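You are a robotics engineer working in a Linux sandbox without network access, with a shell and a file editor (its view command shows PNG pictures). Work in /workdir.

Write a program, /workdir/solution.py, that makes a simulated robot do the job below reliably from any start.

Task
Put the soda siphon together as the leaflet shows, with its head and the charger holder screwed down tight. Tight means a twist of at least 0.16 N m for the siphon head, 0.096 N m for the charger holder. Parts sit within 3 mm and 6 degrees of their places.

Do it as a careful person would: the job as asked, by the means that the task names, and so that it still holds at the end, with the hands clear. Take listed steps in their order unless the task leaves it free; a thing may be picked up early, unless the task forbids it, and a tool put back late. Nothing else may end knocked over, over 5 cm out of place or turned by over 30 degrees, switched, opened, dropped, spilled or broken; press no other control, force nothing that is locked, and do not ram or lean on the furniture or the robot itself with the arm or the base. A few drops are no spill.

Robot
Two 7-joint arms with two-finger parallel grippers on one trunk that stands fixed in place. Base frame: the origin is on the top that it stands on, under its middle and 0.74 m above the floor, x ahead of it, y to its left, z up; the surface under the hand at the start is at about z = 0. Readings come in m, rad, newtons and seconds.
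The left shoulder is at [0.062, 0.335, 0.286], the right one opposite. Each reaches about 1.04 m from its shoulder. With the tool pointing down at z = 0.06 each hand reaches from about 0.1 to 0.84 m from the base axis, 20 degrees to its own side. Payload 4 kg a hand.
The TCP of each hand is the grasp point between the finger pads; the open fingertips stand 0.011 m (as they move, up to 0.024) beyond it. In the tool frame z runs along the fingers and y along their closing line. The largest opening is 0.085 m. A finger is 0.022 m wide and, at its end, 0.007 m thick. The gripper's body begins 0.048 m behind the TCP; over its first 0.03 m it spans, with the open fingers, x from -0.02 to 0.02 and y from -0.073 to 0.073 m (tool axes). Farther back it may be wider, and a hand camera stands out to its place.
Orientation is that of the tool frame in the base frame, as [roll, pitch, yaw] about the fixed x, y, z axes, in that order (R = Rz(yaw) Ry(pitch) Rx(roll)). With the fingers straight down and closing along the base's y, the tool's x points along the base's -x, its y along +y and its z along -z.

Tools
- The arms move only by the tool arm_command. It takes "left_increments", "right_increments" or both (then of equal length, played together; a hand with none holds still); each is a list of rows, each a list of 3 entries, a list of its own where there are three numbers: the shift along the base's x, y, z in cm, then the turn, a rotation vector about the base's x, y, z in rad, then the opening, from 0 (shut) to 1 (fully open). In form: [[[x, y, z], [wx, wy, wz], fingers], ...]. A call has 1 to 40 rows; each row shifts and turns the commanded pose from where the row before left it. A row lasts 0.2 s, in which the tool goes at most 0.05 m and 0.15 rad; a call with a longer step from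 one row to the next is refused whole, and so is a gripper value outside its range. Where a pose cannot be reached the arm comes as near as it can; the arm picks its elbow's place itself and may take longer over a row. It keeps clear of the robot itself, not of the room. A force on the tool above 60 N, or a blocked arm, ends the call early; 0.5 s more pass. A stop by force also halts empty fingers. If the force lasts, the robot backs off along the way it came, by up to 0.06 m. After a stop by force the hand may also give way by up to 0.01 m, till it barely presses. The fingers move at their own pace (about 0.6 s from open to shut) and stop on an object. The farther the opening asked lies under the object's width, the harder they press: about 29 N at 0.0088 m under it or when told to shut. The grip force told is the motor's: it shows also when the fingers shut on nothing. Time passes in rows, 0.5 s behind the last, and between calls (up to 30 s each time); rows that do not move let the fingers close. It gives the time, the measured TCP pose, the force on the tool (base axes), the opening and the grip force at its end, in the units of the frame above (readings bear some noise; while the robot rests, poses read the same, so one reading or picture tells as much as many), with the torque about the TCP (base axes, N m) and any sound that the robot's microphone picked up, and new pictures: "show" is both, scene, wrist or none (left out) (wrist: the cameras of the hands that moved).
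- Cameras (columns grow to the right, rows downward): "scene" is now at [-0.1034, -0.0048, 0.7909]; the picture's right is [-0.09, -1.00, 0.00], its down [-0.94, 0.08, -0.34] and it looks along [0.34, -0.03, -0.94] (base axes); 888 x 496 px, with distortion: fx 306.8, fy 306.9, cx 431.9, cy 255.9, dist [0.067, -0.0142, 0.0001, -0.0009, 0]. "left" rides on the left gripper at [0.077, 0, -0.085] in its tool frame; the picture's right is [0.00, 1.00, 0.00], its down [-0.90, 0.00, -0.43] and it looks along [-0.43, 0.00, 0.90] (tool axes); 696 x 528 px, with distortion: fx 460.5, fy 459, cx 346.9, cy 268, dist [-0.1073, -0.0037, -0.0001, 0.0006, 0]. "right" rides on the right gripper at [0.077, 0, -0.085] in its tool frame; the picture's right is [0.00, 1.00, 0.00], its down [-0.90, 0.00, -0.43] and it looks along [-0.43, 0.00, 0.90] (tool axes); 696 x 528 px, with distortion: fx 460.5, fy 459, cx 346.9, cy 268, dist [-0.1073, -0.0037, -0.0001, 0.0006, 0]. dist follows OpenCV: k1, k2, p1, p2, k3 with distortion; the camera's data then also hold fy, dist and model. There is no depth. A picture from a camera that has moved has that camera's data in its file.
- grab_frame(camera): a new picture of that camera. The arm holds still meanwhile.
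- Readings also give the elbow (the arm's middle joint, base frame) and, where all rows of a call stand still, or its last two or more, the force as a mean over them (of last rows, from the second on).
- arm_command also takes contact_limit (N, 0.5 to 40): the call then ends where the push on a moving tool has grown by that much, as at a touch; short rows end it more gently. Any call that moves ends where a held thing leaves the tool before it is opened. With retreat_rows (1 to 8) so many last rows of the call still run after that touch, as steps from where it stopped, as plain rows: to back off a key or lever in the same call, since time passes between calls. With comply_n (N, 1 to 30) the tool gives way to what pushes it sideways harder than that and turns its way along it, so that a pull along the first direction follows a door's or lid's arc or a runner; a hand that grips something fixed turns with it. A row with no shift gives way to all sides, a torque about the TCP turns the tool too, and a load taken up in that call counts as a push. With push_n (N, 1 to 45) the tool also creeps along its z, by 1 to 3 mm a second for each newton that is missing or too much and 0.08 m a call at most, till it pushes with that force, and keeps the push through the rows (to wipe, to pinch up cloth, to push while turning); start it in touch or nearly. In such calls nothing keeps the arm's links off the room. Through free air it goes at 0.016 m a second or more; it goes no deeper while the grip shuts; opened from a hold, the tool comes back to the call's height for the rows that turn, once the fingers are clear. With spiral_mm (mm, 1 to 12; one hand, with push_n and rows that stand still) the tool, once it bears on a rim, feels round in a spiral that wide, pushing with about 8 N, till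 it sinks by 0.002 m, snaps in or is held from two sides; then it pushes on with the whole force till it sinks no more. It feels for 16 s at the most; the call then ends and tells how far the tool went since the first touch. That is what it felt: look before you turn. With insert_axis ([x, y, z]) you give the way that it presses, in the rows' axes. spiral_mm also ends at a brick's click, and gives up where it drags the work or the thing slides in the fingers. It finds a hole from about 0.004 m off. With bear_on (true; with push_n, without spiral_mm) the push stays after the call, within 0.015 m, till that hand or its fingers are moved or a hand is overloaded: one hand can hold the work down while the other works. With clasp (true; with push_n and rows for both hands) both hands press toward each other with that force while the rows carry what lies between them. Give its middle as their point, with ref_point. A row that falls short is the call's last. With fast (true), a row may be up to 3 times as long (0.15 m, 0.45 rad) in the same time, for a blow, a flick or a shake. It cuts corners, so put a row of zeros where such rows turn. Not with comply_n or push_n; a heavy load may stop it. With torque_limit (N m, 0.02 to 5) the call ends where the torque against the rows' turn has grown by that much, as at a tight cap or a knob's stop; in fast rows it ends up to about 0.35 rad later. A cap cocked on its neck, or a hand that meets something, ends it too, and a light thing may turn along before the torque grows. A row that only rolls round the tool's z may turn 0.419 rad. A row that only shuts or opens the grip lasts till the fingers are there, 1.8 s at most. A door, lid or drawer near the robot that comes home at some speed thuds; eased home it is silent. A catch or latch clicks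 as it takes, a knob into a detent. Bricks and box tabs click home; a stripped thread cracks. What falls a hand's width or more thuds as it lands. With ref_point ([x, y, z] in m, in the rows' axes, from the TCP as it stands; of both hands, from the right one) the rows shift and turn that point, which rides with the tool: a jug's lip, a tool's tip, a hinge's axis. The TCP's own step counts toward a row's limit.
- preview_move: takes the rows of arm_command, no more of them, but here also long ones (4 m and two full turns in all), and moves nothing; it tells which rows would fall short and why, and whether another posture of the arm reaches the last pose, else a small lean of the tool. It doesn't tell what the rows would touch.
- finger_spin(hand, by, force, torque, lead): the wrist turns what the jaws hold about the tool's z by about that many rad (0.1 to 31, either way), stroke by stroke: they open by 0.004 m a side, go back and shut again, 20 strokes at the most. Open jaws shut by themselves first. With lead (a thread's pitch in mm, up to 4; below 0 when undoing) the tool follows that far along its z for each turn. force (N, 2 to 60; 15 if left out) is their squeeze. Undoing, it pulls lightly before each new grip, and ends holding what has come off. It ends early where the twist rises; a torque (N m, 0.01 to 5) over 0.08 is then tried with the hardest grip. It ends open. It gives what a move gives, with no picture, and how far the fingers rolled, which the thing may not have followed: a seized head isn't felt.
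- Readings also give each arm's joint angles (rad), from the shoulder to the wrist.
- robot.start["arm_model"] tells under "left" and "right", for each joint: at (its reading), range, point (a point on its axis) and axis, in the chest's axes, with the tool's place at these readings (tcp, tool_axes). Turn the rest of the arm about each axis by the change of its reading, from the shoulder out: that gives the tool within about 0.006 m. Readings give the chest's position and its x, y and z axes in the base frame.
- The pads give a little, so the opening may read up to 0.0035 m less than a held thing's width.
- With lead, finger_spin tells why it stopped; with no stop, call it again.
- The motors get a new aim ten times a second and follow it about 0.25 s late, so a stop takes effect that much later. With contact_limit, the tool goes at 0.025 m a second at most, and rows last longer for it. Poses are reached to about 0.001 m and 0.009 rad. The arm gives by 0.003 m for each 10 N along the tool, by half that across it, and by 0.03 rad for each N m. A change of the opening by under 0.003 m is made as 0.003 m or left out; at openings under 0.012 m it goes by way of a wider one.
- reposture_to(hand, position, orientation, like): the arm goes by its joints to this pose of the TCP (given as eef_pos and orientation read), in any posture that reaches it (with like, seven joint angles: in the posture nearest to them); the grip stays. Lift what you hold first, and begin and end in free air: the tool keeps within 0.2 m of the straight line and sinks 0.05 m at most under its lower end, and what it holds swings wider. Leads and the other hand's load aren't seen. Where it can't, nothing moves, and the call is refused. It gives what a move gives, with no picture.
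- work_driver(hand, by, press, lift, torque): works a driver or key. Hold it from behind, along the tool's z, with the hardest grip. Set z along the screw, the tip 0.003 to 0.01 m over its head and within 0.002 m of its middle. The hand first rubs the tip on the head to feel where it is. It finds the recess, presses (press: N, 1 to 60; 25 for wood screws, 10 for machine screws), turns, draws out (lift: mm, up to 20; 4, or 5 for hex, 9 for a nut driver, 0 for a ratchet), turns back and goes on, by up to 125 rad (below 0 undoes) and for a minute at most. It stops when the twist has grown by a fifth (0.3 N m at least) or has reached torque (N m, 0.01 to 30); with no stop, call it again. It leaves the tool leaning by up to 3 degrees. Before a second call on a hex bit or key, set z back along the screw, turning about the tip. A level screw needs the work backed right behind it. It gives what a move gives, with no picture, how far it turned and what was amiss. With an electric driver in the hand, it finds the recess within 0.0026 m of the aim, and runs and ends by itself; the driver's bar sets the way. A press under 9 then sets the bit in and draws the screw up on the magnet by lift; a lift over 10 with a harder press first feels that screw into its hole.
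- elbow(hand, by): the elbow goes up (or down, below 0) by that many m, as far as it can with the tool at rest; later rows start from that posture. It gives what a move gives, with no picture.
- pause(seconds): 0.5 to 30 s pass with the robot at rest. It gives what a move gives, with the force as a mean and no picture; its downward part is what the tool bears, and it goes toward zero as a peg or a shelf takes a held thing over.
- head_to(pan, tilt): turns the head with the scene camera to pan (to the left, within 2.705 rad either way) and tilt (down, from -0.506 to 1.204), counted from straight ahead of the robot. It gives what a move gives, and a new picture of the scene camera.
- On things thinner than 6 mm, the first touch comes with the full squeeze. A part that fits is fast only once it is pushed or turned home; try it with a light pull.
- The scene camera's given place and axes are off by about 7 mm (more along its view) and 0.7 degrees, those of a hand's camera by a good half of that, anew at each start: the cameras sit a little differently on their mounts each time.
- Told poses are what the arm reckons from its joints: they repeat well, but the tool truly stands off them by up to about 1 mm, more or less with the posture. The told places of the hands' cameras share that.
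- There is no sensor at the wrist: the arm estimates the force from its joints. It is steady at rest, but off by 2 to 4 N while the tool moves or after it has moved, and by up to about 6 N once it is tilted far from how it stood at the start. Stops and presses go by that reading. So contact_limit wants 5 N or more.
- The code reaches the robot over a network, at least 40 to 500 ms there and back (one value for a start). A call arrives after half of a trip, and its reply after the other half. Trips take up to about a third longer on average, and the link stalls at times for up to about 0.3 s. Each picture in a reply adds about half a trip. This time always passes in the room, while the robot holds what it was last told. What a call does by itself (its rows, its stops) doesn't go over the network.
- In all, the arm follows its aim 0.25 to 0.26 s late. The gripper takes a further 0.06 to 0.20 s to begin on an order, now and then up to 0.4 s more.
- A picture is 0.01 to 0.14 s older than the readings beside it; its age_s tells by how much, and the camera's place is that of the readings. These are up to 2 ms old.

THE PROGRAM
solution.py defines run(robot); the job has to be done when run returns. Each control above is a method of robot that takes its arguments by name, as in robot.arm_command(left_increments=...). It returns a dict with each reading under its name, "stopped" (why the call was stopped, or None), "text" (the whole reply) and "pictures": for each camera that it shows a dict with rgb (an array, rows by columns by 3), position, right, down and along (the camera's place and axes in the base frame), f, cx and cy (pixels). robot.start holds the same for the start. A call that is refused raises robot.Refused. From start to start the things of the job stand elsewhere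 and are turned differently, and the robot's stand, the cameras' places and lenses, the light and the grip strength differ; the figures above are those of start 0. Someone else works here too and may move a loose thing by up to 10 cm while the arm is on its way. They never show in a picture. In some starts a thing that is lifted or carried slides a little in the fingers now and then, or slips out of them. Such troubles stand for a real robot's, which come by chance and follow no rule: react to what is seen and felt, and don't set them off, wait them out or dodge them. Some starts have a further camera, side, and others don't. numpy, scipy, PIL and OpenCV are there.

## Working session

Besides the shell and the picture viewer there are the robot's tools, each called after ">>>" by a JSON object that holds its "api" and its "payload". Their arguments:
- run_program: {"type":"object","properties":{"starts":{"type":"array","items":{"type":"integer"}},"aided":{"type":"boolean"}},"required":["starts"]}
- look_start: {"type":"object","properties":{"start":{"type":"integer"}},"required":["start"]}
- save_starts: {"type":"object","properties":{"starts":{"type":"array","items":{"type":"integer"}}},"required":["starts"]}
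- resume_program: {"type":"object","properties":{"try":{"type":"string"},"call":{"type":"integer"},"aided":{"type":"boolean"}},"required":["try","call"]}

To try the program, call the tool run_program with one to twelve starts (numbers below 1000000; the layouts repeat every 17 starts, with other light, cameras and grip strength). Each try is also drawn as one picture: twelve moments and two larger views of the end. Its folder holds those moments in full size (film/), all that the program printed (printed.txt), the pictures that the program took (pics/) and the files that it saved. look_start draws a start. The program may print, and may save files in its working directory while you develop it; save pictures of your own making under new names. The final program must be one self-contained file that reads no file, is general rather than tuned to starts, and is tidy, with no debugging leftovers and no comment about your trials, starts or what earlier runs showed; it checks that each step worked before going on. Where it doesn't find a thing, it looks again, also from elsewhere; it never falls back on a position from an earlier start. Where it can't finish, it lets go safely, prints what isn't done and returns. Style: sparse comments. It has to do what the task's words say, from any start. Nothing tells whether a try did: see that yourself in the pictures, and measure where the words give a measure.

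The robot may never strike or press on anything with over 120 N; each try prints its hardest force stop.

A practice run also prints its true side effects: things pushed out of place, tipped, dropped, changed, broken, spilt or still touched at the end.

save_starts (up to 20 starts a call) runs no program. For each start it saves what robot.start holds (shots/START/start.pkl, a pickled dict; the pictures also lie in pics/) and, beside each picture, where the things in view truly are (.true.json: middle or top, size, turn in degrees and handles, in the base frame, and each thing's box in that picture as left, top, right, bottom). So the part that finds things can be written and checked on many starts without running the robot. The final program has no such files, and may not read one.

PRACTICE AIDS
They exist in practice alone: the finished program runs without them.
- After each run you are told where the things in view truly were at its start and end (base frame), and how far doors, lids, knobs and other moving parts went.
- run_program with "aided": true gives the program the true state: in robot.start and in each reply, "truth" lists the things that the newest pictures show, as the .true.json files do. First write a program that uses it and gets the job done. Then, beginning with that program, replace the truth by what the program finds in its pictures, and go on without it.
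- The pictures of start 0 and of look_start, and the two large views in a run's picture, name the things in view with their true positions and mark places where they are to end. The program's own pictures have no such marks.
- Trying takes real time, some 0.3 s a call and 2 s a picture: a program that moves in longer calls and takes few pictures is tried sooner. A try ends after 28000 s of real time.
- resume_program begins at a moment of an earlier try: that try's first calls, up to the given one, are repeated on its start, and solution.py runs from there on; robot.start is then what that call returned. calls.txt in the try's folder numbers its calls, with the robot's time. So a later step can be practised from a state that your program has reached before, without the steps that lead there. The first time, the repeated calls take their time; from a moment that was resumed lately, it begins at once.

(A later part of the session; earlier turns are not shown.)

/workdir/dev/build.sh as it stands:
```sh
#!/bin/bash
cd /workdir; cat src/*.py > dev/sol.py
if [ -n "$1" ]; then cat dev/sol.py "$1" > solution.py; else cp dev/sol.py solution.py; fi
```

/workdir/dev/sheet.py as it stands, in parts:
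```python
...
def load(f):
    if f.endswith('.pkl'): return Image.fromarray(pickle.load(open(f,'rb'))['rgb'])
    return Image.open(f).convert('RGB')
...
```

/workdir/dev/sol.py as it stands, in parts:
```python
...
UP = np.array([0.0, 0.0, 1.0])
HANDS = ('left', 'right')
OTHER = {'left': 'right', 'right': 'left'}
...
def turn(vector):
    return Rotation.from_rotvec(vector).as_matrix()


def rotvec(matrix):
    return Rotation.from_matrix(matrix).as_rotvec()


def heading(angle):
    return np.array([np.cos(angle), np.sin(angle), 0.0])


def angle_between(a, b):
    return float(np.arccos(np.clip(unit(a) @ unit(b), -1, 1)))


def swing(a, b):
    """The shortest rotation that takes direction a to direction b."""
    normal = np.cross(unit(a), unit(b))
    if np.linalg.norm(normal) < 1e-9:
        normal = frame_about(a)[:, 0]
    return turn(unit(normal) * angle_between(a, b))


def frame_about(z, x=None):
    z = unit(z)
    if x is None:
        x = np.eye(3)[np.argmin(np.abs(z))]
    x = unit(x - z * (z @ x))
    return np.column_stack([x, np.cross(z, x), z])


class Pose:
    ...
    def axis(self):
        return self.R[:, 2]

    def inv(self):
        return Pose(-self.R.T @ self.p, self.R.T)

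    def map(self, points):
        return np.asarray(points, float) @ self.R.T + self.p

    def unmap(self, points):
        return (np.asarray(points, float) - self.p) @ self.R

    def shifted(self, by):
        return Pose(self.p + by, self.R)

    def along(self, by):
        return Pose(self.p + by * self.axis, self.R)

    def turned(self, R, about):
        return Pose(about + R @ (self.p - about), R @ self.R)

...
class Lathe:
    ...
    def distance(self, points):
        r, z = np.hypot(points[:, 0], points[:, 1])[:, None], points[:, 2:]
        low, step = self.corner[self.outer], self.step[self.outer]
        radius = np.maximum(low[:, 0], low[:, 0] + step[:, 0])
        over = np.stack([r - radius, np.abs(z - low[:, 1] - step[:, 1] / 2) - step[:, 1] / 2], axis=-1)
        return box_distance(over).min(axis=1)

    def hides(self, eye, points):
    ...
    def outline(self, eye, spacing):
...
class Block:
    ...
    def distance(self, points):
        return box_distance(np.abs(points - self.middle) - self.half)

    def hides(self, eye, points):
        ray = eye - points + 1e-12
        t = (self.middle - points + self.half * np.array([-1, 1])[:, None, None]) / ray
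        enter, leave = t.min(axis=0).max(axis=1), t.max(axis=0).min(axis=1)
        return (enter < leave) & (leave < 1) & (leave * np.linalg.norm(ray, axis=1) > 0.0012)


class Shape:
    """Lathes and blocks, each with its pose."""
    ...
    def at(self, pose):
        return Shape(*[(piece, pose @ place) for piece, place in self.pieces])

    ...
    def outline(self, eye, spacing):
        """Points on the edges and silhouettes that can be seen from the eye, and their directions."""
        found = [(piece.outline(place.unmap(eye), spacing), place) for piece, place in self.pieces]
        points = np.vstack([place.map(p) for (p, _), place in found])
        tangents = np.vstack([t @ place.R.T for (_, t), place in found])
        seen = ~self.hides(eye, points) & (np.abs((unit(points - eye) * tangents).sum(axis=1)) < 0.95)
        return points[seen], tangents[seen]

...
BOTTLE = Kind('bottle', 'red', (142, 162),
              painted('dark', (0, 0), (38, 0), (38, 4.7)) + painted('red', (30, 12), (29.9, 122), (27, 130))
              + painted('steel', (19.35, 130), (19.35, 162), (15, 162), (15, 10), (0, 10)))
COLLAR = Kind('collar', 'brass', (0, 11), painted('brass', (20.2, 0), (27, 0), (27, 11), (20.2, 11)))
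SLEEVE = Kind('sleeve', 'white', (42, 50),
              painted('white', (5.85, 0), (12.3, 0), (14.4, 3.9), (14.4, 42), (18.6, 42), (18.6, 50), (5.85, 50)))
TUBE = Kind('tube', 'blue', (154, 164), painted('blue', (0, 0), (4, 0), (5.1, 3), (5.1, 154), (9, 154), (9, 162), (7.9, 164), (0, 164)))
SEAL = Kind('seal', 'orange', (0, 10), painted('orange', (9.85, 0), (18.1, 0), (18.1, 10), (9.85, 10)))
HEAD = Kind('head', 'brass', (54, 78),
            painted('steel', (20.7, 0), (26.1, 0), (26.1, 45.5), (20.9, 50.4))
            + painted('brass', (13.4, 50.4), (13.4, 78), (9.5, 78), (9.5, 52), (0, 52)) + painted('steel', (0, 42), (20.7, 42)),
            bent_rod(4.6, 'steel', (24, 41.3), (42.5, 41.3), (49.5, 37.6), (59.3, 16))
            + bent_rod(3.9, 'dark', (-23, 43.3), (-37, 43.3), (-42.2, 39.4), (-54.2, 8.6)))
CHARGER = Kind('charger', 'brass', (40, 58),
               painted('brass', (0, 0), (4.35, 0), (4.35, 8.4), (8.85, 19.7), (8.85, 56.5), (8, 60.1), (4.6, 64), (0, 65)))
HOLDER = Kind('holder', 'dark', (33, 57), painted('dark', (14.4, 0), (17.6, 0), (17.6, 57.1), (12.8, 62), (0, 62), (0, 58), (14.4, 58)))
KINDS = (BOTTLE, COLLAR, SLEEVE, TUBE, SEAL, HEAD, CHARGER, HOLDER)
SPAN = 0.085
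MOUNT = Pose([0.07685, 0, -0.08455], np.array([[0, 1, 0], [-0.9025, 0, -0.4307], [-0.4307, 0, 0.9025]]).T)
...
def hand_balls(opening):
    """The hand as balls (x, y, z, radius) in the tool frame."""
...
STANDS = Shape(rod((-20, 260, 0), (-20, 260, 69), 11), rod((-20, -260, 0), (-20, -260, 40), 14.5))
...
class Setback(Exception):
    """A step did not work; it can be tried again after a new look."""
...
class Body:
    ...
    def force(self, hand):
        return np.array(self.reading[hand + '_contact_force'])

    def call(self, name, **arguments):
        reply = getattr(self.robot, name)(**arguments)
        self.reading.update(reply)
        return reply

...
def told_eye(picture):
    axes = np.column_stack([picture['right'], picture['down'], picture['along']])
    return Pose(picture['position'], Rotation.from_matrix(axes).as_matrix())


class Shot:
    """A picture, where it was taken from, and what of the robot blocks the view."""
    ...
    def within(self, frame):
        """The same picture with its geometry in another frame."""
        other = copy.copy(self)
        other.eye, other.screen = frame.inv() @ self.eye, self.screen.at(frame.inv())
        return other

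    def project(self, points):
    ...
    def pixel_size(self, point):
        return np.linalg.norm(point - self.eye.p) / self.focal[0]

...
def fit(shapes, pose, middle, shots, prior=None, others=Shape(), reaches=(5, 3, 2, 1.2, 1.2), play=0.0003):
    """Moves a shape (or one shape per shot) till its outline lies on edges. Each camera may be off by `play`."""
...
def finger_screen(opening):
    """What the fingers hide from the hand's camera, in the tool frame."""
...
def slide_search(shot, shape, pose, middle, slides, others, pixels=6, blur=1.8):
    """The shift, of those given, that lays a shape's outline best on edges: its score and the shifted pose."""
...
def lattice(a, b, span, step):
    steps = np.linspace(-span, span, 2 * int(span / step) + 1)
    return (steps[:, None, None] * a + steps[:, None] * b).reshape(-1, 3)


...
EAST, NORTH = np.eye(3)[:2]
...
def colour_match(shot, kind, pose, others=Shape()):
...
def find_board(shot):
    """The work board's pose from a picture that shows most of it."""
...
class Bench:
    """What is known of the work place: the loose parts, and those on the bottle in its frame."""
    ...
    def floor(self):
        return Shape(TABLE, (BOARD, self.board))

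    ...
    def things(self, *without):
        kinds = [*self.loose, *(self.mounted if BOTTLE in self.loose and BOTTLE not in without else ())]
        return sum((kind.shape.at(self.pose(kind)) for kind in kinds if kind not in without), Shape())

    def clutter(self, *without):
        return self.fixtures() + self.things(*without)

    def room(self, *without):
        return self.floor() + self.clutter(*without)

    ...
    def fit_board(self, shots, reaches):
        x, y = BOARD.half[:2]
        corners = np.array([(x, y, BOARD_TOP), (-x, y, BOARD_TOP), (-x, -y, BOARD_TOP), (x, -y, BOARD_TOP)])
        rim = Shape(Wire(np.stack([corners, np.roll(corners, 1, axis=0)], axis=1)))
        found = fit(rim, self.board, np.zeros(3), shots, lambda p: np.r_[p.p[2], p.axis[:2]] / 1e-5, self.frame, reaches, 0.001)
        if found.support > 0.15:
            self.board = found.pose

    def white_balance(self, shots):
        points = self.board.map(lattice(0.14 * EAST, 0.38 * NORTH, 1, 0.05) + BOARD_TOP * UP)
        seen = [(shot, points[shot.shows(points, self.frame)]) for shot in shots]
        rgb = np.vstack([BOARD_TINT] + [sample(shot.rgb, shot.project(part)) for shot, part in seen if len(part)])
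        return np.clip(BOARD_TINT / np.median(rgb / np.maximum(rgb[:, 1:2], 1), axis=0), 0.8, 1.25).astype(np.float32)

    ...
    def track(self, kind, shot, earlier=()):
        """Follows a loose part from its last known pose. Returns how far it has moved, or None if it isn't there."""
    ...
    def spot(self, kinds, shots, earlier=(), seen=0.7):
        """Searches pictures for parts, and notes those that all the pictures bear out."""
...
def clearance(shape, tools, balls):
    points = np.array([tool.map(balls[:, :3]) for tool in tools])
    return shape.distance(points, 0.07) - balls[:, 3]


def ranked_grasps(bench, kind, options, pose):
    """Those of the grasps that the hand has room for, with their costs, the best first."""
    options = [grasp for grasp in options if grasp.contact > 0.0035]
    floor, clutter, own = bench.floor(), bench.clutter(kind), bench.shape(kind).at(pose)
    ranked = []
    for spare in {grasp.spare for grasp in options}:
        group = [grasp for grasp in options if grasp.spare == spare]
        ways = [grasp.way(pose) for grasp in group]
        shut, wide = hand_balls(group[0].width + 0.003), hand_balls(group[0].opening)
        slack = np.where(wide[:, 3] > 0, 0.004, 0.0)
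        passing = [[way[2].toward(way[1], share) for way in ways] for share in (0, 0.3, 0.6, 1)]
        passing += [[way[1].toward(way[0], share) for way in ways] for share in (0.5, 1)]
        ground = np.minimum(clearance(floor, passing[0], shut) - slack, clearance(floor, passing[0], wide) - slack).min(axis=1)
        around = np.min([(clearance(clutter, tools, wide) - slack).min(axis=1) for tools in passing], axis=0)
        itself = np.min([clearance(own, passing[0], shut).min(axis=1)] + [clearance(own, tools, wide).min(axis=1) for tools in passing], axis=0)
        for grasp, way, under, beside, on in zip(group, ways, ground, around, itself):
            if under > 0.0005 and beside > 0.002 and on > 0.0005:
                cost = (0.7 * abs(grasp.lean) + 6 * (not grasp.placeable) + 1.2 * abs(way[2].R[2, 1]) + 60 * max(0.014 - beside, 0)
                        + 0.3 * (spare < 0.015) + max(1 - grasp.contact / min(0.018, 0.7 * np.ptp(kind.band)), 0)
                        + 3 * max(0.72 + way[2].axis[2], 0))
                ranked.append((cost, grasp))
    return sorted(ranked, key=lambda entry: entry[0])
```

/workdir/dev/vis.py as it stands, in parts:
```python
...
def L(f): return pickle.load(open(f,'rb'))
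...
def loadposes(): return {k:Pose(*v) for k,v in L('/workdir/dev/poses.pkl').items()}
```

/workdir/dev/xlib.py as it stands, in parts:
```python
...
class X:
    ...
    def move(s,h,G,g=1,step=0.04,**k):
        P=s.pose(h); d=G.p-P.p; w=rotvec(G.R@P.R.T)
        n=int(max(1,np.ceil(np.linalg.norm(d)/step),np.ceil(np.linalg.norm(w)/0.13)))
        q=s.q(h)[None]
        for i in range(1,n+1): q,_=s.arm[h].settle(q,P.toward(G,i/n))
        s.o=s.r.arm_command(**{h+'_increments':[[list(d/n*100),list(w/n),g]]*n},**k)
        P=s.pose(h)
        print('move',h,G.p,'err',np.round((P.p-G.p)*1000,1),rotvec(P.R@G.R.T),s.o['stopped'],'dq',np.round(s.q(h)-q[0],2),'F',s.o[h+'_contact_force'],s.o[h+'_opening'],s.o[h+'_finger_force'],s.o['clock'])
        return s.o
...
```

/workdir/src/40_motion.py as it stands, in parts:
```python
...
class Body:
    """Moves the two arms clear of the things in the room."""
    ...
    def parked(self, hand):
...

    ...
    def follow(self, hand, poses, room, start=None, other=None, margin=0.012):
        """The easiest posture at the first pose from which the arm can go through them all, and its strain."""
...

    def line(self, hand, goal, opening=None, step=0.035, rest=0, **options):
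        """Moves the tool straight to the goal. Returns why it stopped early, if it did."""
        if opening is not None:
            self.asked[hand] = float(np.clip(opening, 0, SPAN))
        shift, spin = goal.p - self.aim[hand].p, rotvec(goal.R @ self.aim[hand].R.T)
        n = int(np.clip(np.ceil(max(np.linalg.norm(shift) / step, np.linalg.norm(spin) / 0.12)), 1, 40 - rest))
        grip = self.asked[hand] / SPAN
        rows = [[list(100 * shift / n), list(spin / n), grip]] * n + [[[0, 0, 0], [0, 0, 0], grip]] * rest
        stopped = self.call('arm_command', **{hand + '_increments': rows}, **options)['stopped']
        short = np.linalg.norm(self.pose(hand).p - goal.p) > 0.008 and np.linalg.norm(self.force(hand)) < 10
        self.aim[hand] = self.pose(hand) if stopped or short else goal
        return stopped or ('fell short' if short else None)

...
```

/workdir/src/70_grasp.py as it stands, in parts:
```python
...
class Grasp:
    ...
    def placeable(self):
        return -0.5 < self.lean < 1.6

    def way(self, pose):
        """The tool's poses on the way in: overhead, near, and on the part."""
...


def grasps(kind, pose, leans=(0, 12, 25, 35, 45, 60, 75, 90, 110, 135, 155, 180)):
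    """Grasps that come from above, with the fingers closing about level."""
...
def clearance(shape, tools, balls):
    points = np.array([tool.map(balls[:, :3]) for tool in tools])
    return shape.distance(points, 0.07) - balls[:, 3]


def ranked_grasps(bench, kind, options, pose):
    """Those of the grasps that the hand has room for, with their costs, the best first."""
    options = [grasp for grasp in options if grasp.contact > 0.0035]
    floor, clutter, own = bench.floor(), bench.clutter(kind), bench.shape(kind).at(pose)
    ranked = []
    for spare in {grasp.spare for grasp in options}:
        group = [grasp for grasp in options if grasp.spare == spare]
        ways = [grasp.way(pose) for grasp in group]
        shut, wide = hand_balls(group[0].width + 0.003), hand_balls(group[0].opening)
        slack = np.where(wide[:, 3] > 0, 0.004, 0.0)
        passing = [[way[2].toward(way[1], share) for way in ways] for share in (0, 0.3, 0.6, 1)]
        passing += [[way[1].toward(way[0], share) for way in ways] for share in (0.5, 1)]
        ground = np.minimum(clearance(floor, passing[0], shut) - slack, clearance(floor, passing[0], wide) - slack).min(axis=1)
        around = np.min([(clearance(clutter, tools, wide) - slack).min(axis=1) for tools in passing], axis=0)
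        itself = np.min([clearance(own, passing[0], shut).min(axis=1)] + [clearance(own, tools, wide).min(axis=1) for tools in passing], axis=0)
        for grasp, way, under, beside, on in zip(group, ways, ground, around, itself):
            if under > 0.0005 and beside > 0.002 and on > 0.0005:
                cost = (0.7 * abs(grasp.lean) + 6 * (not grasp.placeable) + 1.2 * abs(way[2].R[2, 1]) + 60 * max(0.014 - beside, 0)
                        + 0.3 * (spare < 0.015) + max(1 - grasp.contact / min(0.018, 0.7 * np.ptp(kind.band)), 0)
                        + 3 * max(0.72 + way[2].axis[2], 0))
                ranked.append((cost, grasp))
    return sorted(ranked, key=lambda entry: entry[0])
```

```bash
cd /workdir && python3 - <<'EOF'
s=open('/workdir/src/40_motion.py').read()
s=s.replace('''    def line(self, hand''','''    def choose(self, options, room, beside_parked=True):
        """Of options (cost, hand, tool poses, anything) the best that an arm can follow: the option and its first posture."""
        bounds, best, least = [], None, np.inf
        for option in sorted(options, key=lambda option: option[0]):
            cost, hand, poses, _ = option
            if len(bounds) > 10 and cost > sorted(bound for bound, _ in bounds)[10]:
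                break
            postures = self.arm[hand].postures(poses[-1])
            if len(postures):
                bounds.append((cost + self.strain(hand, postures).min(), option))
        for bound, option in sorted(bounds, key=lambda entry: entry[0]):
            if bound > least - 0.1:
                break
            cost, hand, poses, _ = option
            q, strain = self.follow(hand, poses, room, other=self.parked(OTHER[hand]) if beside_parked else None)
            if cost + strain < least:
                best, least = (option, q), cost + strain
        return best or (None, None)

    def line(self, hand''')
open('/workdir/src/40_motion.py','w').write(s)
s=open('/workdir/src/70_grasp.py').read()
s=s.replace("    ranked = []\n","    ranked = {}\n")
s=s.replace("""                ranked.append((cost, grasp))
    return sorted(ranked, key=lambda entry: entry[0])""","""                if cost < ranked.get((grasp.side, grasp.lean), (np.inf,))[0]:
                    ranked[grasp.side, grasp.lean] = cost, grasp
    return sorted(ranked.values(), key=lambda entry: entry[0])""")
s=s.replace("return -0.5 < self.lean < 1.6","return -0.5 < self.lean < 1.1")
s=s.replace("6 * (not grasp.placeable)","3 * (not grasp.placeable)").replace("0.7 * abs(grasp.lean)","1.2 * abs(grasp.lean)")
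open('/workdir/src/70_grasp.py','w').write(s)
EOF
dev/build.sh; cd dev; cat > t_grasp.py <<'EOF'
from vis import *
from multiprocessing import Pool
P=loadposes(); BP=L('boards.pkl')
class R: pass
def one(s):
    r=R(); r.start=L(f'../shots/{s}/start.pkl'); b=Body(r); B=Bench(Pose(*BP[s]),b.frame)
    for k in KINDS:
        if (s,k.name) in P:
            p=P[s,k.name]; B.loose[k]=p.shifted(-UP*B.floor().distance(p.map(k.hull),1).min())
    row=[]
    for k in list(B.loose):
        t0=time.time(); p=B.loose[k]; G=ranked_grasps(B,k,list(grasps(k,p)),p)
        t1=time.time()
        o,q=b.choose([(c,h,g.way(p),g) for c,g in G for h in HANDS],B.room())
        row.append(f'{k.name[:4]} '+(f'{o[1][0]} {np.degrees(o[3].lean):.0f} c{o[0]:.1f}' if o else f'NONE({len(G)})')+f' {time.time()-t0:.1f}s')
        del B.loose[k]
    print(s,' | '.join(row),flush=True)
with Pool(2) as p: p.map(one,range(17),1)
EOF
export OMP_NUM_THREADS=1 OPENBLAS_NUM_THREADS=1; time python3 t_grasp.py
```

```text
1 bott r 0 c0.0 1.6s | coll r -12 c0.4 1.2s | slee r 0 c0.3 0.5s | tube l 0 c0.0 1.0s | seal r 45 c1.0 0.7s | head r 60 c1.9 0.4s | char r 12 c0.3 1.3s | hold r 60 c1.3 0.3s
0 bott r 0 c0.0 1.6s | coll r 0 c0.0 1.4s | slee r 45 c1.8 0.2s | tube l 0 c0.0 1.1s | seal r 12 c0.7 0.7s | head r 60 c1.3 0.4s | char r -25 c0.5 1.5s | hold r 45 c1.0 0.3s
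2 bott l 0 c0.0 1.6s | coll l 0 c0.0 1.4s | slee l -12 c0.6 0.7s | tube l 0 c0.0 0.9s | seal r 0 c0.0 0.9s | head r 60 c2.6 0.4s | char r -12 c0.3 1.5s | hold NONE(0) 0.0s
3 bott r 0 c0.0 1.5s | coll r 0 c0.0 1.2s | slee r 12 c0.6 0.7s | tube l 0 c0.0 1.2s | seal r 0 c0.0 1.2s | head r 45 c1.0 0.4s | char r 25 c0.5 1.6s | hold r 60 c1.6 0.3s
4 bott r 0 c0.0 1.6s | coll r 0 c0.0 1.4s | slee r 0 c0.0 0.7s | tube l 0 c0.0 0.9s | seal r 0 c0.0 0.9s | head l 60 c2.9 0.4s | char r 0 c0.0 1.6s | hold r 60 c1.9 0.4s
5 bott r 25 c0.5 1.5s | coll l 0 c0.0 1.4s | slee l 0 c0.0 0.7s | tube l 0 c0.0 0.9s | seal r 0 c0.0 1.2s | head l 60 c1.6 0.4s | char r 0 c0.0 1.4s | hold r 60 c1.3 0.4s
6 bott r 0 c0.0 1.6s | coll l 0 c0.0 1.2s | slee l 0 c0.0 0.7s | tube l 0 c0.0 0.9s | seal l -25 c0.8 0.8s | head l 60 c1.3 0.4s | char r 0 c0.0 1.4s | hold r -110 c5.6 0.4s
7 bott r 0 c0.0 1.5s | coll l -25 c0.8 1.2s | slee r 0 c0.0 0.7s | tube l 0 c0.0 1.0s | seal r 0 c0.0 1.1s | head r 60 c1.6 0.4s | char r 0 c0.0 1.3s | hold l 60 c1.6 0.4s
8 bott r 0 c0.0 1.7s | coll r -25 c0.8 1.0s | slee r 0 c0.0 0.7s | tube l 0 c0.0 0.9s | seal r -25 c0.8 0.8s | head l 60 c1.5 0.4s | char r 0 c0.0 1.4s | hold r 60 c1.3 0.3s
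9 bott r 0 c0.0 1.4s | coll r 0 c0.0 1.4s | slee r 45 c1.0 0.2s | tube l 0 c0.0 1.0s | seal l -25 c0.9 0.9s | head r 60 c1.3 0.4s | char r -12 c0.3 1.6s | hold r 60 c1.3 0.3s
10 bott r 0 c0.0 1.6s | coll r 0 c0.0 1.4s | slee l -12 c0.6 0.7s | tube l 0 c0.0 1.0s | seal r 0 c0.0 0.9s | head r 60 c1.8 0.4s | char r -12 c0.3 1.4s | hold r 60 c1.3 0.3s
11 bott r 0 c0.0 1.7s | coll r 25 c1.0 1.2s | slee l -12 c0.6 0.6s | tube l 0 c0.0 0.9s | seal r 0 c0.0 1.2s | head l 60 c1.6 0.5s | char l 0 c0.0 1.7s | hold l 45 c1.4 0.4s
13 coll r 0 c0.0 1.2s | slee l 45 c1.1 0.6s | tube l 0 c0.0 0.9s | seal l 0 c0.0 1.1s | head r 60 c2.3 0.4s | char r -12 c0.3 1.5s | hold r 45 c1.0 0.4s
12 bott l 12 c0.3 1.7s | coll r 12 c0.4 1.2s | slee r 0 c0.4 0.6s | tube l 0 c0.0 1.2s | seal r -12 c0.5 0.9s | head l 60 c1.9 0.4s | char r -12 c0.3 1.5s | hold r 110 c5.6 0.4s
14 bott l 0 c0.0 1.5s | coll l 0 c0.0 1.4s | slee l 0 c0.0 0.7s | tube l 0 c0.0 0.9s | seal r 0 c0.0 1.1s | head l -75 c4.9 0.4s | char r -12 c0.3 1.5s
15 bott r 0 c0.0 1.5s | coll r 0 c0.0 1.3s | slee r 0 c0.0 0.7s | tube l 0 c0.0 0.9s | seal r 0 c0.0 1.1s | head l 60 c1.9 0.4s | char r -12 c0.3 1.4s | hold r 45 c1.0 0.3s
16 bott r 0 c0.0 1.6s | coll r -12 c0.4 1.1s | slee r 0 c0.0 0.6s | tube l 0 c0.0 1.0s | seal r 0 c0.0 0.9s | head r 60 c2.2 0.4s | char r 25 c0.5 1.5s | hold r 60 c1.3 0.3s
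real	1m7.860s
user	2m5.684s
sys	0m1.532s
```

```bash
cd /workdir/dev; python3 - <<'EOF'
from vis import *
P=loadposes(); p=P[2,'holder']; print(p.p,p.R,np.linalg.det(p.R), len(list(grasps(HOLDER,p))))
for s in range(17):
    if (s,'holder') in P: print(s,np.linalg.det(P[s,'holder'].R),end=' ')
EOF
```

```text
[ 0.18 -0.06  0.02] [[-0.    0.   -0.38]
 [-0.   -0.   -0.92]
 [-0.    0.    0.05]] 3.749399456654663e-09 0
0 0.999999999999999 1 0.999999999999999 2 3.749399456654663e-09 3 1.0000000000000013 4 0.9999999999999998 5 1.0 6 1.0000000000000002 7 1.000000000000001 8 1.000000000000001 9 1.0000000000000004 10 1.0000000000000007 11 1.0000000000000004 12 1.000000000000001 13 1.0000000000000007 15 1.0000000000000009 16 1.0000000000000004 
```

```bash
cd /workdir && cat > src/80_work.py <<'EOF'


# ---------------------------------------------------------------- looking and handling

class Worker:
    """Looks at parts, picks them up and puts them down."""

    def __init__(self, robot):
        self.body = Body(robot)
        self.bench = None
        self.mount = {hand: MOUNT for hand in HANDS}
        self.gains = {}
        self.held = {}
        self.failed = []
        self.random = np.random.default_rng(0)

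    def picture(self, camera):
        return self.body.robot.grab_frame(camera=camera)['pictures'][camera]

    def shot(self, camera):
        body, picture = self.body, self.picture(camera)
        eye, screen, tool = told_eye(picture), body.screen('left') + body.screen('right'), None
        if camera in HANDS:
            tool = eye @ MOUNT.inv()
            eye, screen = tool @ self.mount[camera], screen + finger_screen(body.opening(camera)).at(tool)
        shot = Shot(picture, eye, screen, tool)
        shot.gains = self.gains.get(camera, shot.gains)
        return shot

    def travel(self, hand, q):
        self.body.travel(hand, q, self.bench.room())

    def park(self, hand):
        self.body.park(hand, self.bench.room())

    def move(self, hand, goal, **options):
        stopped = self.body.line(hand, goal, **options)
        if stopped:
            raise Setback(f'the {hand} hand stopped: {stopped}')

    def view(self, point, distance, slants=(0, 0.3, 0.6), bearings=np.arange(8) * np.pi / 4, hands=HANDS, above=0.0):
        """Brings a hand's camera to look at a point, and returns that hand."""
        room, options = self.bench.room(), []
        for slant in slants:
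            for bearing in bearings if slant else [0]:
                back = np.cos(slant) * UP + np.sin(slant) * heading(bearing)
                if self.bench.clutter().hides(point + distance * back, (point + 0.07 * back)[None])[0]:
                    continue
                for roll in np.arange(8) * np.pi / 4:
                    eye = Pose(point + distance * back, frame_about(-back, heading(roll)) @ turn([-0.1, 0, 0]))
                    tool = eye @ MOUNT.inv()
                    if clearance(room, [tool], hand_balls(SPAN)).min() > 0.03 and tool.p[2] > above:
                        cost = 2 * abs(slant - slants[0]) + 1.5 * (1 + tool.axis[2])
                        options += [(cost + self.penalty(hand, tool), hand, [tool], None) for hand in hands]
        option, q = self.body.choose(options, room)
        if option is None:
            raise Setback('no place to look from')
        hand = option[1]
        self.go(hand, q, option[2][0])
        return hand

    def penalty(self, hand, tool):
        return sum(1.5 * (hand == other and np.linalg.norm(rotvec(tool.R @ pose.R.T)) < 0.5 and np.linalg.norm(tool.p - pose.p) < 0.06)
                   for other, pose in self.failed)

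    def go(self, hand, q, tool):
        """Travels to a posture with the other arm out of the way; a pose that can't be reached is avoided from then on."""
        try:
            if OTHER[hand] not in self.held:
                self.park(OTHER[hand])
            self.travel(hand, q)
        except Setback:
            self.failed.append((hand, tool))
            raise

    def calibrate(self, hand):
        pictures, openings = [], []
        for opening in (0.0, 0.04, SPAN):
            openings.append(self.body.grip(hand, opening))
            pictures.append(self.picture(hand))
        mount, support = calibrate(pictures, openings)
        if support > 0.55:
            self.mount[hand] = mount
        return support > 0.55

    def survey(self):
        """Finds the board, calibrates the hands' cameras over it, and looks the table over."""
        for pan in (None, 0.0, 0.4, -0.4):
            if pan is not None:
                self.body.call('head_to', pan=pan, tilt=1.2)
            shot = self.shot('scene')
            board = find_board(shot)
            if board:
                break
        else:
            raise Setback('the work board is not in sight')
        self.bench = bench = Bench(board, self.body.frame)
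        bench.fit_board([shot], (8, 5, 3, 2))
        self.gains['scene'] = bench.white_balance([shot])
        shots = {hand: [] for hand in HANDS}
        for hand, side in (('left', 1), ('right', -1)):
            for x, y in ((0.0, 0.1), (-0.02, 0.33), (-0.18, 0.3), (-0.18, 0.08)):
                self.view(bench.board.map([x, side * y, 0]), 0.4, hands=[hand], above=0.25)
                if self.mount[hand] is MOUNT and not self.calibrate(hand):
                    continue
                shots[hand].append(self.shot(hand))
            if not shots[hand]:
                raise Setback(f'the {hand} camera does not show the fingers')
        bench.fit_board(shots['left'] + shots['right'], (20, 12, 8, 5, 3, 2, 1.2))
        for hand in HANDS:
            self.gains[hand] = bench.white_balance(shots[hand])
            for shot in shots[hand]:
                shot.gains = self.gains[hand]
        bench.spot(KINDS, shots['left'] + shots['right'])

    def missing(self):
        holding = [kind for kind, _, _ in self.held.values()]
        return [kind for kind in KINDS if kind not in (*self.bench.loose, *self.bench.mounted, *holding)]

    def search(self, kind, near=None):
        """Looks for a part from more and more places, beginning where it was last."""
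        bench = self.bench
        places = [bench.board.map([x, y, 0]) for y in np.arange(-0.5, 0.51, 0.2) for x in (0.15, -0.05, -0.25)]
        if near is not None:
            places = [near * [1, 1, 0]] + sorted(places, key=lambda place: np.linalg.norm(place - near))
        for slants, seen in (((0, 0.3, 0.6), 0.7), ((0.5, 0.3), 0.45)):
            for place in places:
                try:
                    hand = self.view(place, 0.4, slants, above=0.25, hands=[hand for hand in HANDS if hand not in self.held])
                except Setback:
                    continue
                bench.spot(self.missing(), [self.shot(hand)], seen=seen)
                if kind in bench.loose:
                    return
        raise Setback(f'the {kind.name} is not to be found')

    def follow_part(self, kind, hand, earlier):
        """A new look at a loose part; it is forgotten if it is no longer there."""
        shot = self.shot(hand)
        moved = self.bench.track(kind, shot, earlier)
        if moved is None:
            self.last_seen = self.bench.loose.pop(kind).p
            self.bench.spot([kind], [shot])
            raise Setback(f'the {kind.name} is not where it was')
        earlier.append(shot)
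        return moved

    def reach(self, kind, options, hands=HANDS, rise=0.0):
        """Brings an open hand to a part by the best of some grasps, looking at it on the way. Returns the hand and the grasp."""
        bench, body = self.bench, self.body
        pose = bench.pose(kind)
        ranked = ranked_grasps(bench, kind, options(pose), pose)
        option, q = body.choose([(cost + self.penalty(hand, grasp.way(pose)[0]), hand, grasp.way(pose), grasp)
                                 for cost, grasp in ranked for hand in hands], bench.room())
        if option is None:
            raise Setback(f'the {kind.name} is out of reach')
        _, hand, way, grasp = option
        self.go(hand, q, way[0])
        shots = []
        for stage in (1, 2):
            self.follow_part(kind, hand, shots)
            now = bench.pose(kind)
            if np.linalg.norm(now.map(kind.body.middle) - pose.map(kind.body.middle)) > 0.012 or angle_between(now.axis, pose.axis) > 0.35:
                raise Setback(f'the {kind.name} has moved')
            now = spun_like(now, pose)
            if not ranked_grasps(bench, kind, [grasp], now, bench.pose(kind)):
                raise Setback(f'no room at the {kind.name}')
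            if stage == 1:
                self.move(hand, grasp.way(now)[1], opening=grasp.opening)
            else:
                self.move(hand, grasp.way(now)[2].along(-0.025), step=0.02)
                self.move(hand, grasp.way(now)[2], step=0.004, contact_limit=8)
        return hand, grasp

    def pick(self, kind):
        bench, body = self.bench, self.body
        hand, grasp = self.reach(kind, lambda pose: list(grasps(kind, pose)))
        on, pose = body.aim[hand], bench.loose[kind]
        width = body.grip(hand, grasp.width - (0.002 if kind is SEAL else 0.009))
        if not grasp.width - 0.005 < width < grasp.width + 0.002:
            body.grip(hand, grasp.opening)
            self.move(hand, on.along(-0.06))
            raise Setback(f'the fingers missed the {kind.name}')
        del bench.loose[kind]
        self.last_seen = pose.p
        self.hold(hand, kind, grasp, on.inv() @ pose)
        stand = STANDS.at(bench.board).distance(pose.map([[0, 0, 0.01]]))[0] < 0
        self.move(hand, on.shifted(0.07 * pose.axis if stand else 0.012 * UP), step=0.012)
        self.move(hand, on.along(-0.05).shifted(0.07 * UP), step=0.02)
        self.check_hold(hand, self.shot(hand))
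        return hand

    def hold(self, hand, kind, grasp, pose):
        self.held[hand] = kind, grasp, pose
        self.body.load[hand] = pose.map(kind.hull[::max(1, len(kind.hull) // 80)])

    def let_go(self, hand, opening):
        self.body.grip(hand, opening)
        self.held.pop(hand, None)
        self.body.load[hand] = np.empty((0, 3))

    def check_hold(self, hand, shot):
        """Measures how the part sits in the fingers."""
        kind, grasp, before = self.held[hand]
        shot, middle, shape = shot.within(shot.tool), kind.body.middle, self.bench.shape(kind)
        grip = np.array([0, 0, kind.band.mean()])

        def prior(pose):
            return np.r_[(pose.map(grip) - before.map(grip) * [1, 0, 1]) / [0.002, 0.0003, 0.002], pose.axis[1] / 0.02,
                         rotvec(pose.R @ before.R.T) / 0.1]
        start = before.shifted(-before.map(grip)[1] * NORTH)
        best = fit(shape, start, middle, [shot], prior)
        if best.support < 0.6:
            slides = lattice(EAST, UP, 0.015, 0.0007)
            tries = [slide_search(shot, shape, start.turned(turn(a * NORTH), start.map(grip)), middle, slides, Shape())
                     for a in np.arange(-0.8, 0.81, 0.04)]
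            for _, pose in sorted(tries, key=lambda entry: -entry[0])[:4]:
                best = max(best, fit(shape, pose, middle, [shot], prior), key=lambda found: found.support)
        if best.support < 0.35 or colour_match(shot, kind, best.pose) < 0.3 or self.body.opening(hand) < grasp.width - 0.006:
            raise Setback(f'the {kind.name} is not in the fingers')
        self.hold(hand, kind, grasp, best.pose)
        return best.pose


def spun_like(pose, other):
    """The pose turned about its own axis to agree with another."""
    return Pose(pose.p, swing(other.axis, pose.axis) @ other.R)
EOF
python3 - <<'EOF'
s=open('/workdir/src/70_grasp.py').read()
s=s.replace("def ranked_grasps(bench, kind, options, pose):","def ranked_grasps(bench, kind, options, pose, true=None):")
s=s.replace("bench.shape(kind).at(pose)","bench.shape(kind).at(true or pose)")
open('/workdir/src/70_grasp.py','w').write(s)
EOF
cat > src/90_job.py <<'EOF'


# ---------------------------------------------------------------- the job

# For each part: what it goes onto, the heights of its lower end at which it is lined up, and its seat (mm, bottle frame).
FITS = {
    COLLAR: (BOTTLE, (185, 167), 130), SLEEVE: (BOTTLE, (185, 167), 120), TUBE: (SLEEVE, (190, 175), 16),
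    SEAL: (TUBE, (200, 185), 170), HEAD: (BOTTLE, (205, 185, 166), 150), CHARGER: (HEAD, (250, 232), 190),
    HOLDER: (HEAD, (280, 262, 232), 215),
}


class Job(Worker):
    def see_target(self, kind, hand):
        """Measures, in one picture, the held part and what it is to go onto. Returns both poses."""
        bench, shot = self.bench, self.shot(hand)
        held = shot.tool @ self.check_hold(hand, shot)
        shot.screen = shot.screen + kind.shape.at(held)
        before = bench.loose[BOTTLE]
        top = np.array([0, 0, BOTTLE.height])

        def standing(pose):
            return np.r_[(pose.map(top) - before.map(top)) / [0.003, 0.003, 0.0007], pose.axis[:2] / 0.004]
        found = fit(bench.shape(BOTTLE), before, top, [shot], standing)
        if found.support < 0.35:
            raise Setback('the bottle is not where it was')
        bench.loose[BOTTLE] = found.pose
        onto = FITS[kind][0]
        rough = bench.pose(onto)
        mouth = np.array([0, 0, onto.height])
        others = bench.things(onto) if onto is not BOTTLE else sum((part.shape.at(bench.pose(part)) for part in bench.mounted), Shape())

        def near(pose):
            return np.r_[(pose.map(mouth) - rough.map(mouth)) / 0.0006, rotvec(pose.R @ rough.R.T) / 0.005]
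        target = fit(onto.shape, rough, mouth, [shot], near, others, (3, 2, 1.2, 1.2)).pose
        return shot.tool.inv() @ held, target, shot.tool

    def seat(self, kind, hand):
        bench, body = self.bench, self.body
        onto, stations, seat = FITS[kind]
        _, grasp, held = self.held[hand]
        bottle, room = bench.loose[BOTTLE], bench.room()
        options = []
        for spin in np.arange(16) * np.pi / 8:
            way = [bottle @ Pose(z / 1000 * UP, turn(spin * UP)) @ held.inv() for z in (stations[0] + 15, stations[-1], seat)]
            options.append((self.penalty(hand, way[0]), hand, way, spin))
        option, q = body.choose(options, room)
        if option is None:
            raise Setback('the bottle is out of reach')
        self.go(hand, q, option[2][0])

        def lined_up(z):
            held, target, tool = self.see_target(kind, hand)
            now, bottle = tool @ held, bench.loose[BOTTLE]
            mouth = target.map([0, 0, onto.height])
            part = spun_like(Pose(mouth + (z / 1000 - bottle.unmap(mouth)[2]) * bottle.axis, bottle.R), now)
            print('   off', np.round(bottle.R.T @ (now.p - part.p) * 1000, 2), 'tilt', np.round(np.degrees(angle_between(now.axis, part.axis)), 2))
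            return part @ now.inv() @ body.aim[hand]
        for z in stations:
            self.move(hand, lined_up(z), step=0.01)
        goal = lined_up(stations[-1])
        self.move(hand, goal, step=0.004)
        down = -bench.loose[BOTTLE].axis
        depth = (stations[-1] - seat) / 1000
        stopped = body.line(hand, goal.shifted(min(depth, 0.012) * down), step=0.0015, contact_limit=6)
        if not stopped and depth > 0.012:
            stopped = body.line(hand, goal.shifted((depth - 0.001) * down), step=0.004, contact_limit=6)
        left = depth - (body.pose(hand).p - goal.p) @ down
        print('   stopped', stopped, 'left', round(left * 1000, 1), 'F', body.force(hand))
        part = body.pose(hand) @ self.held[hand][2]
        self.let_go(hand, grasp.width + 0.012)
        bench.mounted[kind] = bench.loose[BOTTLE].inv() @ part
        self.move(hand, body.aim[hand].along(-0.04), step=0.015)
        shot = self.shot(hand)
        found = fit(kind.shape, part, kind.body.middle, [shot], lambda p: np.r_[(p.p - part.p) / [0.001, 0.001, 0.004]], bench.things(kind))
        bench.mounted[kind] = bench.loose[BOTTLE].inv() @ found.pose
        print('   sits', np.round(bench.mounted[kind].p * 1000, 1), np.degrees(angle_between(bench.mounted[kind].axis, UP)).round(1), round(found.support, 2))
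        self.move(hand, body.aim[hand].shifted(0.05 * UP))
EOF
cat > dev/dbg.py <<'EOF'

import pickle,time,sys
np.set_printoptions(precision=3,suppress=True,linewidth=170)
_N=[0]; _fit=fit; _LOG=[]
def _overlay(shot,shapes,middle,half,size=360,others=Shape()):
    c=shot.project(middle); z=size/(2*half); M=np.array([[z,0,size/2-z*c[0]],[0,z,size/2-z*c[1]]])
    im=cv2.warpAffine((255*(np.clip(shot.rgb,0,255)/255)**0.8).astype(np.uint8),M,(size,size),flags=cv2.INTER_CUBIC)
    for sh,col in zip(shapes,[(255,0,255),(0,255,255),(255,255,0)]*5):
        uv=shot.outline(sh,middle,others,pixels=max(1.5,7/z))[1]
        for u in uv@M[:,:2].T+M[:,2]: cv2.circle(im,(int(round(u[0]*16)),int(round(u[1]*16))),12,col,-1,cv2.LINE_AA,4)
    return im
def _save(tag,shot,shapes,middle,r):
    _N[0]+=1; im=_overlay(shot,shapes,middle,r/shot.pixel_size(middle)); cv2.putText(im,f'{_N[0]} {tag}',(4,14),0,0.45,(255,255,0),1,cv2.LINE_AA)
    cv2.imwrite(f'ov_{_N[0]:03d}.jpg',im[...,::-1])
def _wrap(cls,name,after=None,before=None):
    f=getattr(cls,name)
    def g(self,*a,**k):
        if before: before(self,*a,**k)
        r=f(self,*a,**k)
        if after: after(self,r,*a,**k)
        return r
    setattr(cls,name,g)
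def _shot(self,r,camera): self._last=r; self.bench and setattr(self.bench,'_last',r)
_wrap(Worker,'shot',_shot)
def _track(self,r,kind,shot,*a):
    p=self.loose[kind]; _save(f'track {kind.name} {r and round(r*1000,1)}',shot,[self.shape(kind).at(p)],p.map(kind.body.middle),kind.body.bound*1.4)
_wrap(Bench,'track',_track)
def _hold(self,r,hand,shot):
    k=self.held[hand][0]; p=shot.tool@r; print('   held',k.name,r.map([0,0,k.band.mean()])*1000,np.degrees(np.arctan2(r.axis[0],-r.axis[2])).round(1),np.degrees(r.axis[1]).round(1),'w',self.body.opening(hand),self.body.reading[hand+'_finger_force'])
    _save(f'held {k.name}',shot,[k.shape.at(p)]+([self.bench.shape(BOTTLE).at(self.bench.loose[BOTTLE])] if BOTTLE in self.bench.loose else []),p.map(k.body.middle*0.3),max(0.04,k.body.bound*1.2))
_wrap(Worker,'check_hold',_hold)
def _reach(self,r,kind,*a,**k): g=r[1]; print('  reach',kind.name,r[0],'lean',np.degrees(g.lean).round(),'beyond',g.beyond,'spare',g.spare,'t',self.body.reading['clock'])
_wrap(Worker,'reach',_reach)
EOF
cat > dev/x2.py <<'EOF'

def run(robot):
    job=Job(robot); t0=time.time()
    job.survey(); print('survey',{k.name:p.p.round(3) for k,p in job.bench.loose.items()},job.body.reading['clock'],time.time()-t0)
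    for k in KINDS[1:6]:
        for i in range(4):
            try:
                if k not in job.bench.loose: job.search(k,getattr(job,'last_seen',None))
                h=job.pick(k); job.seat(k,h); break
            except Setback as e:
                print('SETBACK',e)
                if job.held: return
        pickle.dump(({q.name:(p.p,p.R) for q,p in job.bench.loose.items()},{q.name:(p.p,p.R) for q,p in job.bench.mounted.items()},(job.bench.board.p,job.bench.board.R),{h:(m.p,m.R) for h,m in job.mount.items()},job.gains),open(f'state_{k.name}.pkl','wb'))
EOF
cat > dev/build.sh <<'EOF'
#!/bin/bash
cd /workdir; cat src/*.py > dev/sol.py
cat dev/sol.py "$@" > solution.py
EOF
dev/build.sh dev/dbg.py dev/x2.py; python3 -c "import solution"
```

```text
(no output)
```

>>> {"api": "run_program", "payload": {"starts": [4,3,10], "aided": true}}

```text
start 4: the program crashed; ended at 0 s after 1 calls; force stops 0; side effects: none; picture: runs/010_start4/film.png
truly, at the start (base frame, m): siphon bottle middle [0.3, 0.028, 0.09], turned -146.0 degrees; neck collar middle [0.286, 0.155, 0.015], turned -88.0 degrees; level sleeve middle [0.073, 0.168, 0.025], turned 102.0 degrees; riser tube middle [0.337, 0.232, 0.091], turned -90.0 degrees; rubber seal middle [0.155, 0.095, 0.005], turned -130.0 degrees; soda charger middle [0.324, -0.148, 0.042], turned -65.0 degrees; siphon head middle [0.153, -0.083, 0.025], turned -108.0 degrees; charger holder middle [0.277, -0.289, 0.027], turned 113.0 degrees; green work board middle [0.357, -0.028, 0.035], turned -90.0 degrees
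truly, at the end (base frame, m): siphon bottle middle [0.3, 0.028, 0.09], turned -146.0 degrees; neck collar middle [0.286, 0.155, 0.015], turned -88.0 degrees; level sleeve middle [0.073, 0.168, 0.025], turned 102.0 degrees; riser tube middle [0.337, 0.232, 0.091], turned -90.0 degrees; rubber seal middle [0.155, 0.095, 0.005], turned -130.0 degrees; soda charger middle [0.324, -0.148, 0.042], turned -65.0 degrees; siphon head middle [0.153, -0.083, 0.025], turned -108.0 degrees; charger holder middle [0.277, -0.289, 0.027], turned 113.0 degrees; green work board middle [0.357, -0.028, 0.035], turned -90.0 degrees
Traceback (most recent call last):
  File "solution.py", line 1469, in run
    job.survey(); print('survey',{k.name:p.p.round(3) for k,p in job.bench.loose.items()},job.body.reading['clock'],time.time()-t0)
    ~~~~~~~~~~^^
  File "solution.py", line 1230, in survey
    self.view(bench.board.map([x, side * y, 0]), 0.4, hands=[hand], above=0.25)
    ~~~~~~~~~^^^^^^^^^^^^^^^^^^^^^^^^^^^^^^^^^^^^^^^^^^^^^^^^^^^^^^^^^^^^^^^^^^
  File "solution.py", line 1184, in view
    raise Setback('no place to look from')
<run_path>.Setback: no place to look from

start 3: the program crashed; ended at 0 s after 1 calls; force stops 0; side effects: none; picture: runs/010_start3/film.png
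truly, at the start (base frame, m): siphon bottle middle [0.249, 0.017, 0.09], turned 14.0 degrees; neck collar middle [0.091, 0.141, 0.006], turned 98.0 degrees; level sleeve middle [0.163, 0.244, 0.034], turned 100.0 degrees; riser tube middle [0.287, 0.282, 0.091], turned -90.0 degrees; rubber seal middle [0.213, 0.16, 0.014], turned 79.0 degrees; soda charger middle [0.267, -0.315, 0.042], turned -34.0 degrees; siphon head middle [0.12, -0.011, 0.025], turned 117.0 degrees; charger holder middle [0.218, -0.14, 0.027], turned 94.0 degrees; green work board middle [0.307, 0.022, 0.035], turned -90.0 degrees
truly, at the end (base frame, m): siphon bottle middle [0.249, 0.017, 0.09], turned 14.0 degrees; neck collar middle [0.091, 0.141, 0.006], turned 98.0 degrees; level sleeve middle [0.163, 0.244, 0.034], turned 100.0 degrees; riser tube middle [0.287, 0.282, 0.091], turned -90.0 degrees; rubber seal middle [0.213, 0.16, 0.014], turned 79.0 degrees; soda charger middle [0.267, -0.315, 0.042], turned -34.0 degrees; siphon head middle [0.12, -0.011, 0.025], turned 117.0 degrees; charger holder middle [0.218, -0.14, 0.027], turned 94.0 degrees; green work board middle [0.307, 0.022, 0.035], turned -90.0 degrees
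Traceback (most recent call last):
  File "solution.py", line 1469, in run
    job.survey(); print('survey',{k.name:p.p.round(3) for k,p in job.bench.loose.items()},job.body.reading['clock'],time.time()-t0)
    ~~~~~~~~~~^^
  File "solution.py", line 1230, in survey
    self.view(bench.board.map([x, side * y, 0]), 0.4, hands=[hand], above=0.25)
    ~~~~~~~~~^^^^^^^^^^^^^^^^^^^^^^^^^^^^^^^^^^^^^^^^^^^^^^^^^^^^^^^^^^^^^^^^^^
  File "solution.py", line 1184, in view
    raise Setback('no place to look from')
<run_path>.Setback: no place to look from

start 10: the program crashed; ended at 0 s after 1 calls; force stops 0; side effects: none; picture: runs/010_start10/film.png
truly, at the start (base frame, m): siphon bottle middle [0.305, 0.067, 0.09], turned 149.0 degrees; neck collar middle [0.223, 0.251, 0.015], turned -27.0 degrees; level sleeve middle [0.302, 0.343, 0.034], turned 28.0 degrees; riser tube middle [0.337, 0.232, 0.091], turned -90.0 degrees; rubber seal middle [0.168, 0.076, 0.005], turned -65.0 degrees; soda charger middle [0.321, -0.364, 0.042], turned 127.0 degrees; siphon head middle [0.164, -0.165, 0.025], turned -155.0 degrees; charger holder middle [0.161, -0.077, 0.018], turned -14.0 degrees; green work board middle [0.357, -0.028, 0.035], turned -90.0 degrees
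truly, at the end (base frame, m): siphon bottle middle [0.305, 0.067, 0.09], turned 149.0 degrees; neck collar middle [0.223, 0.251, 0.015], turned -27.0 degrees; level sleeve middle [0.302, 0.343, 0.034], turned 28.0 degrees; riser tube middle [0.337, 0.232, 0.091], turned -90.0 degrees; rubber seal middle [0.168, 0.076, 0.005], turned -65.0 degrees; soda charger middle [0.321, -0.364, 0.042], turned 127.0 degrees; siphon head middle [0.164, -0.165, 0.025], turned -155.0 degrees; charger holder middle [0.161, -0.077, 0.018], turned -14.0 degrees; green work board middle [0.357, -0.028, 0.035], turned -90.0 degrees
Traceback (most recent call last):
  File "solution.py", line 1469, in run
    job.survey(); print('survey',{k.name:p.p.round(3) for k,p in job.bench.loose.items()},job.body.reading['clock'],time.time()-t0)
    ~~~~~~~~~~^^
  File "solution.py", line 1230, in survey
    self.view(bench.board.map([x, side * y, 0]), 0.4, hands=[hand], above=0.25)
    ~~~~~~~~~^^^^^^^^^^^^^^^^^^^^^^^^^^^^^^^^^^^^^^^^^^^^^^^^^^^^^^^^^^^^^^^^^^
  File "solution.py", line 1184, in view
    raise Setback('no place to look from')
<run_path>.Setback: no place to look from
```

```bash
cd /workdir && sed -i 's/shape.distance(points, 0.07)/shape.distance(points, 0.08)/' src/70_grasp.py && dev/build.sh dev/dbg.py dev/x2.py
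```

```text
(no output)
```

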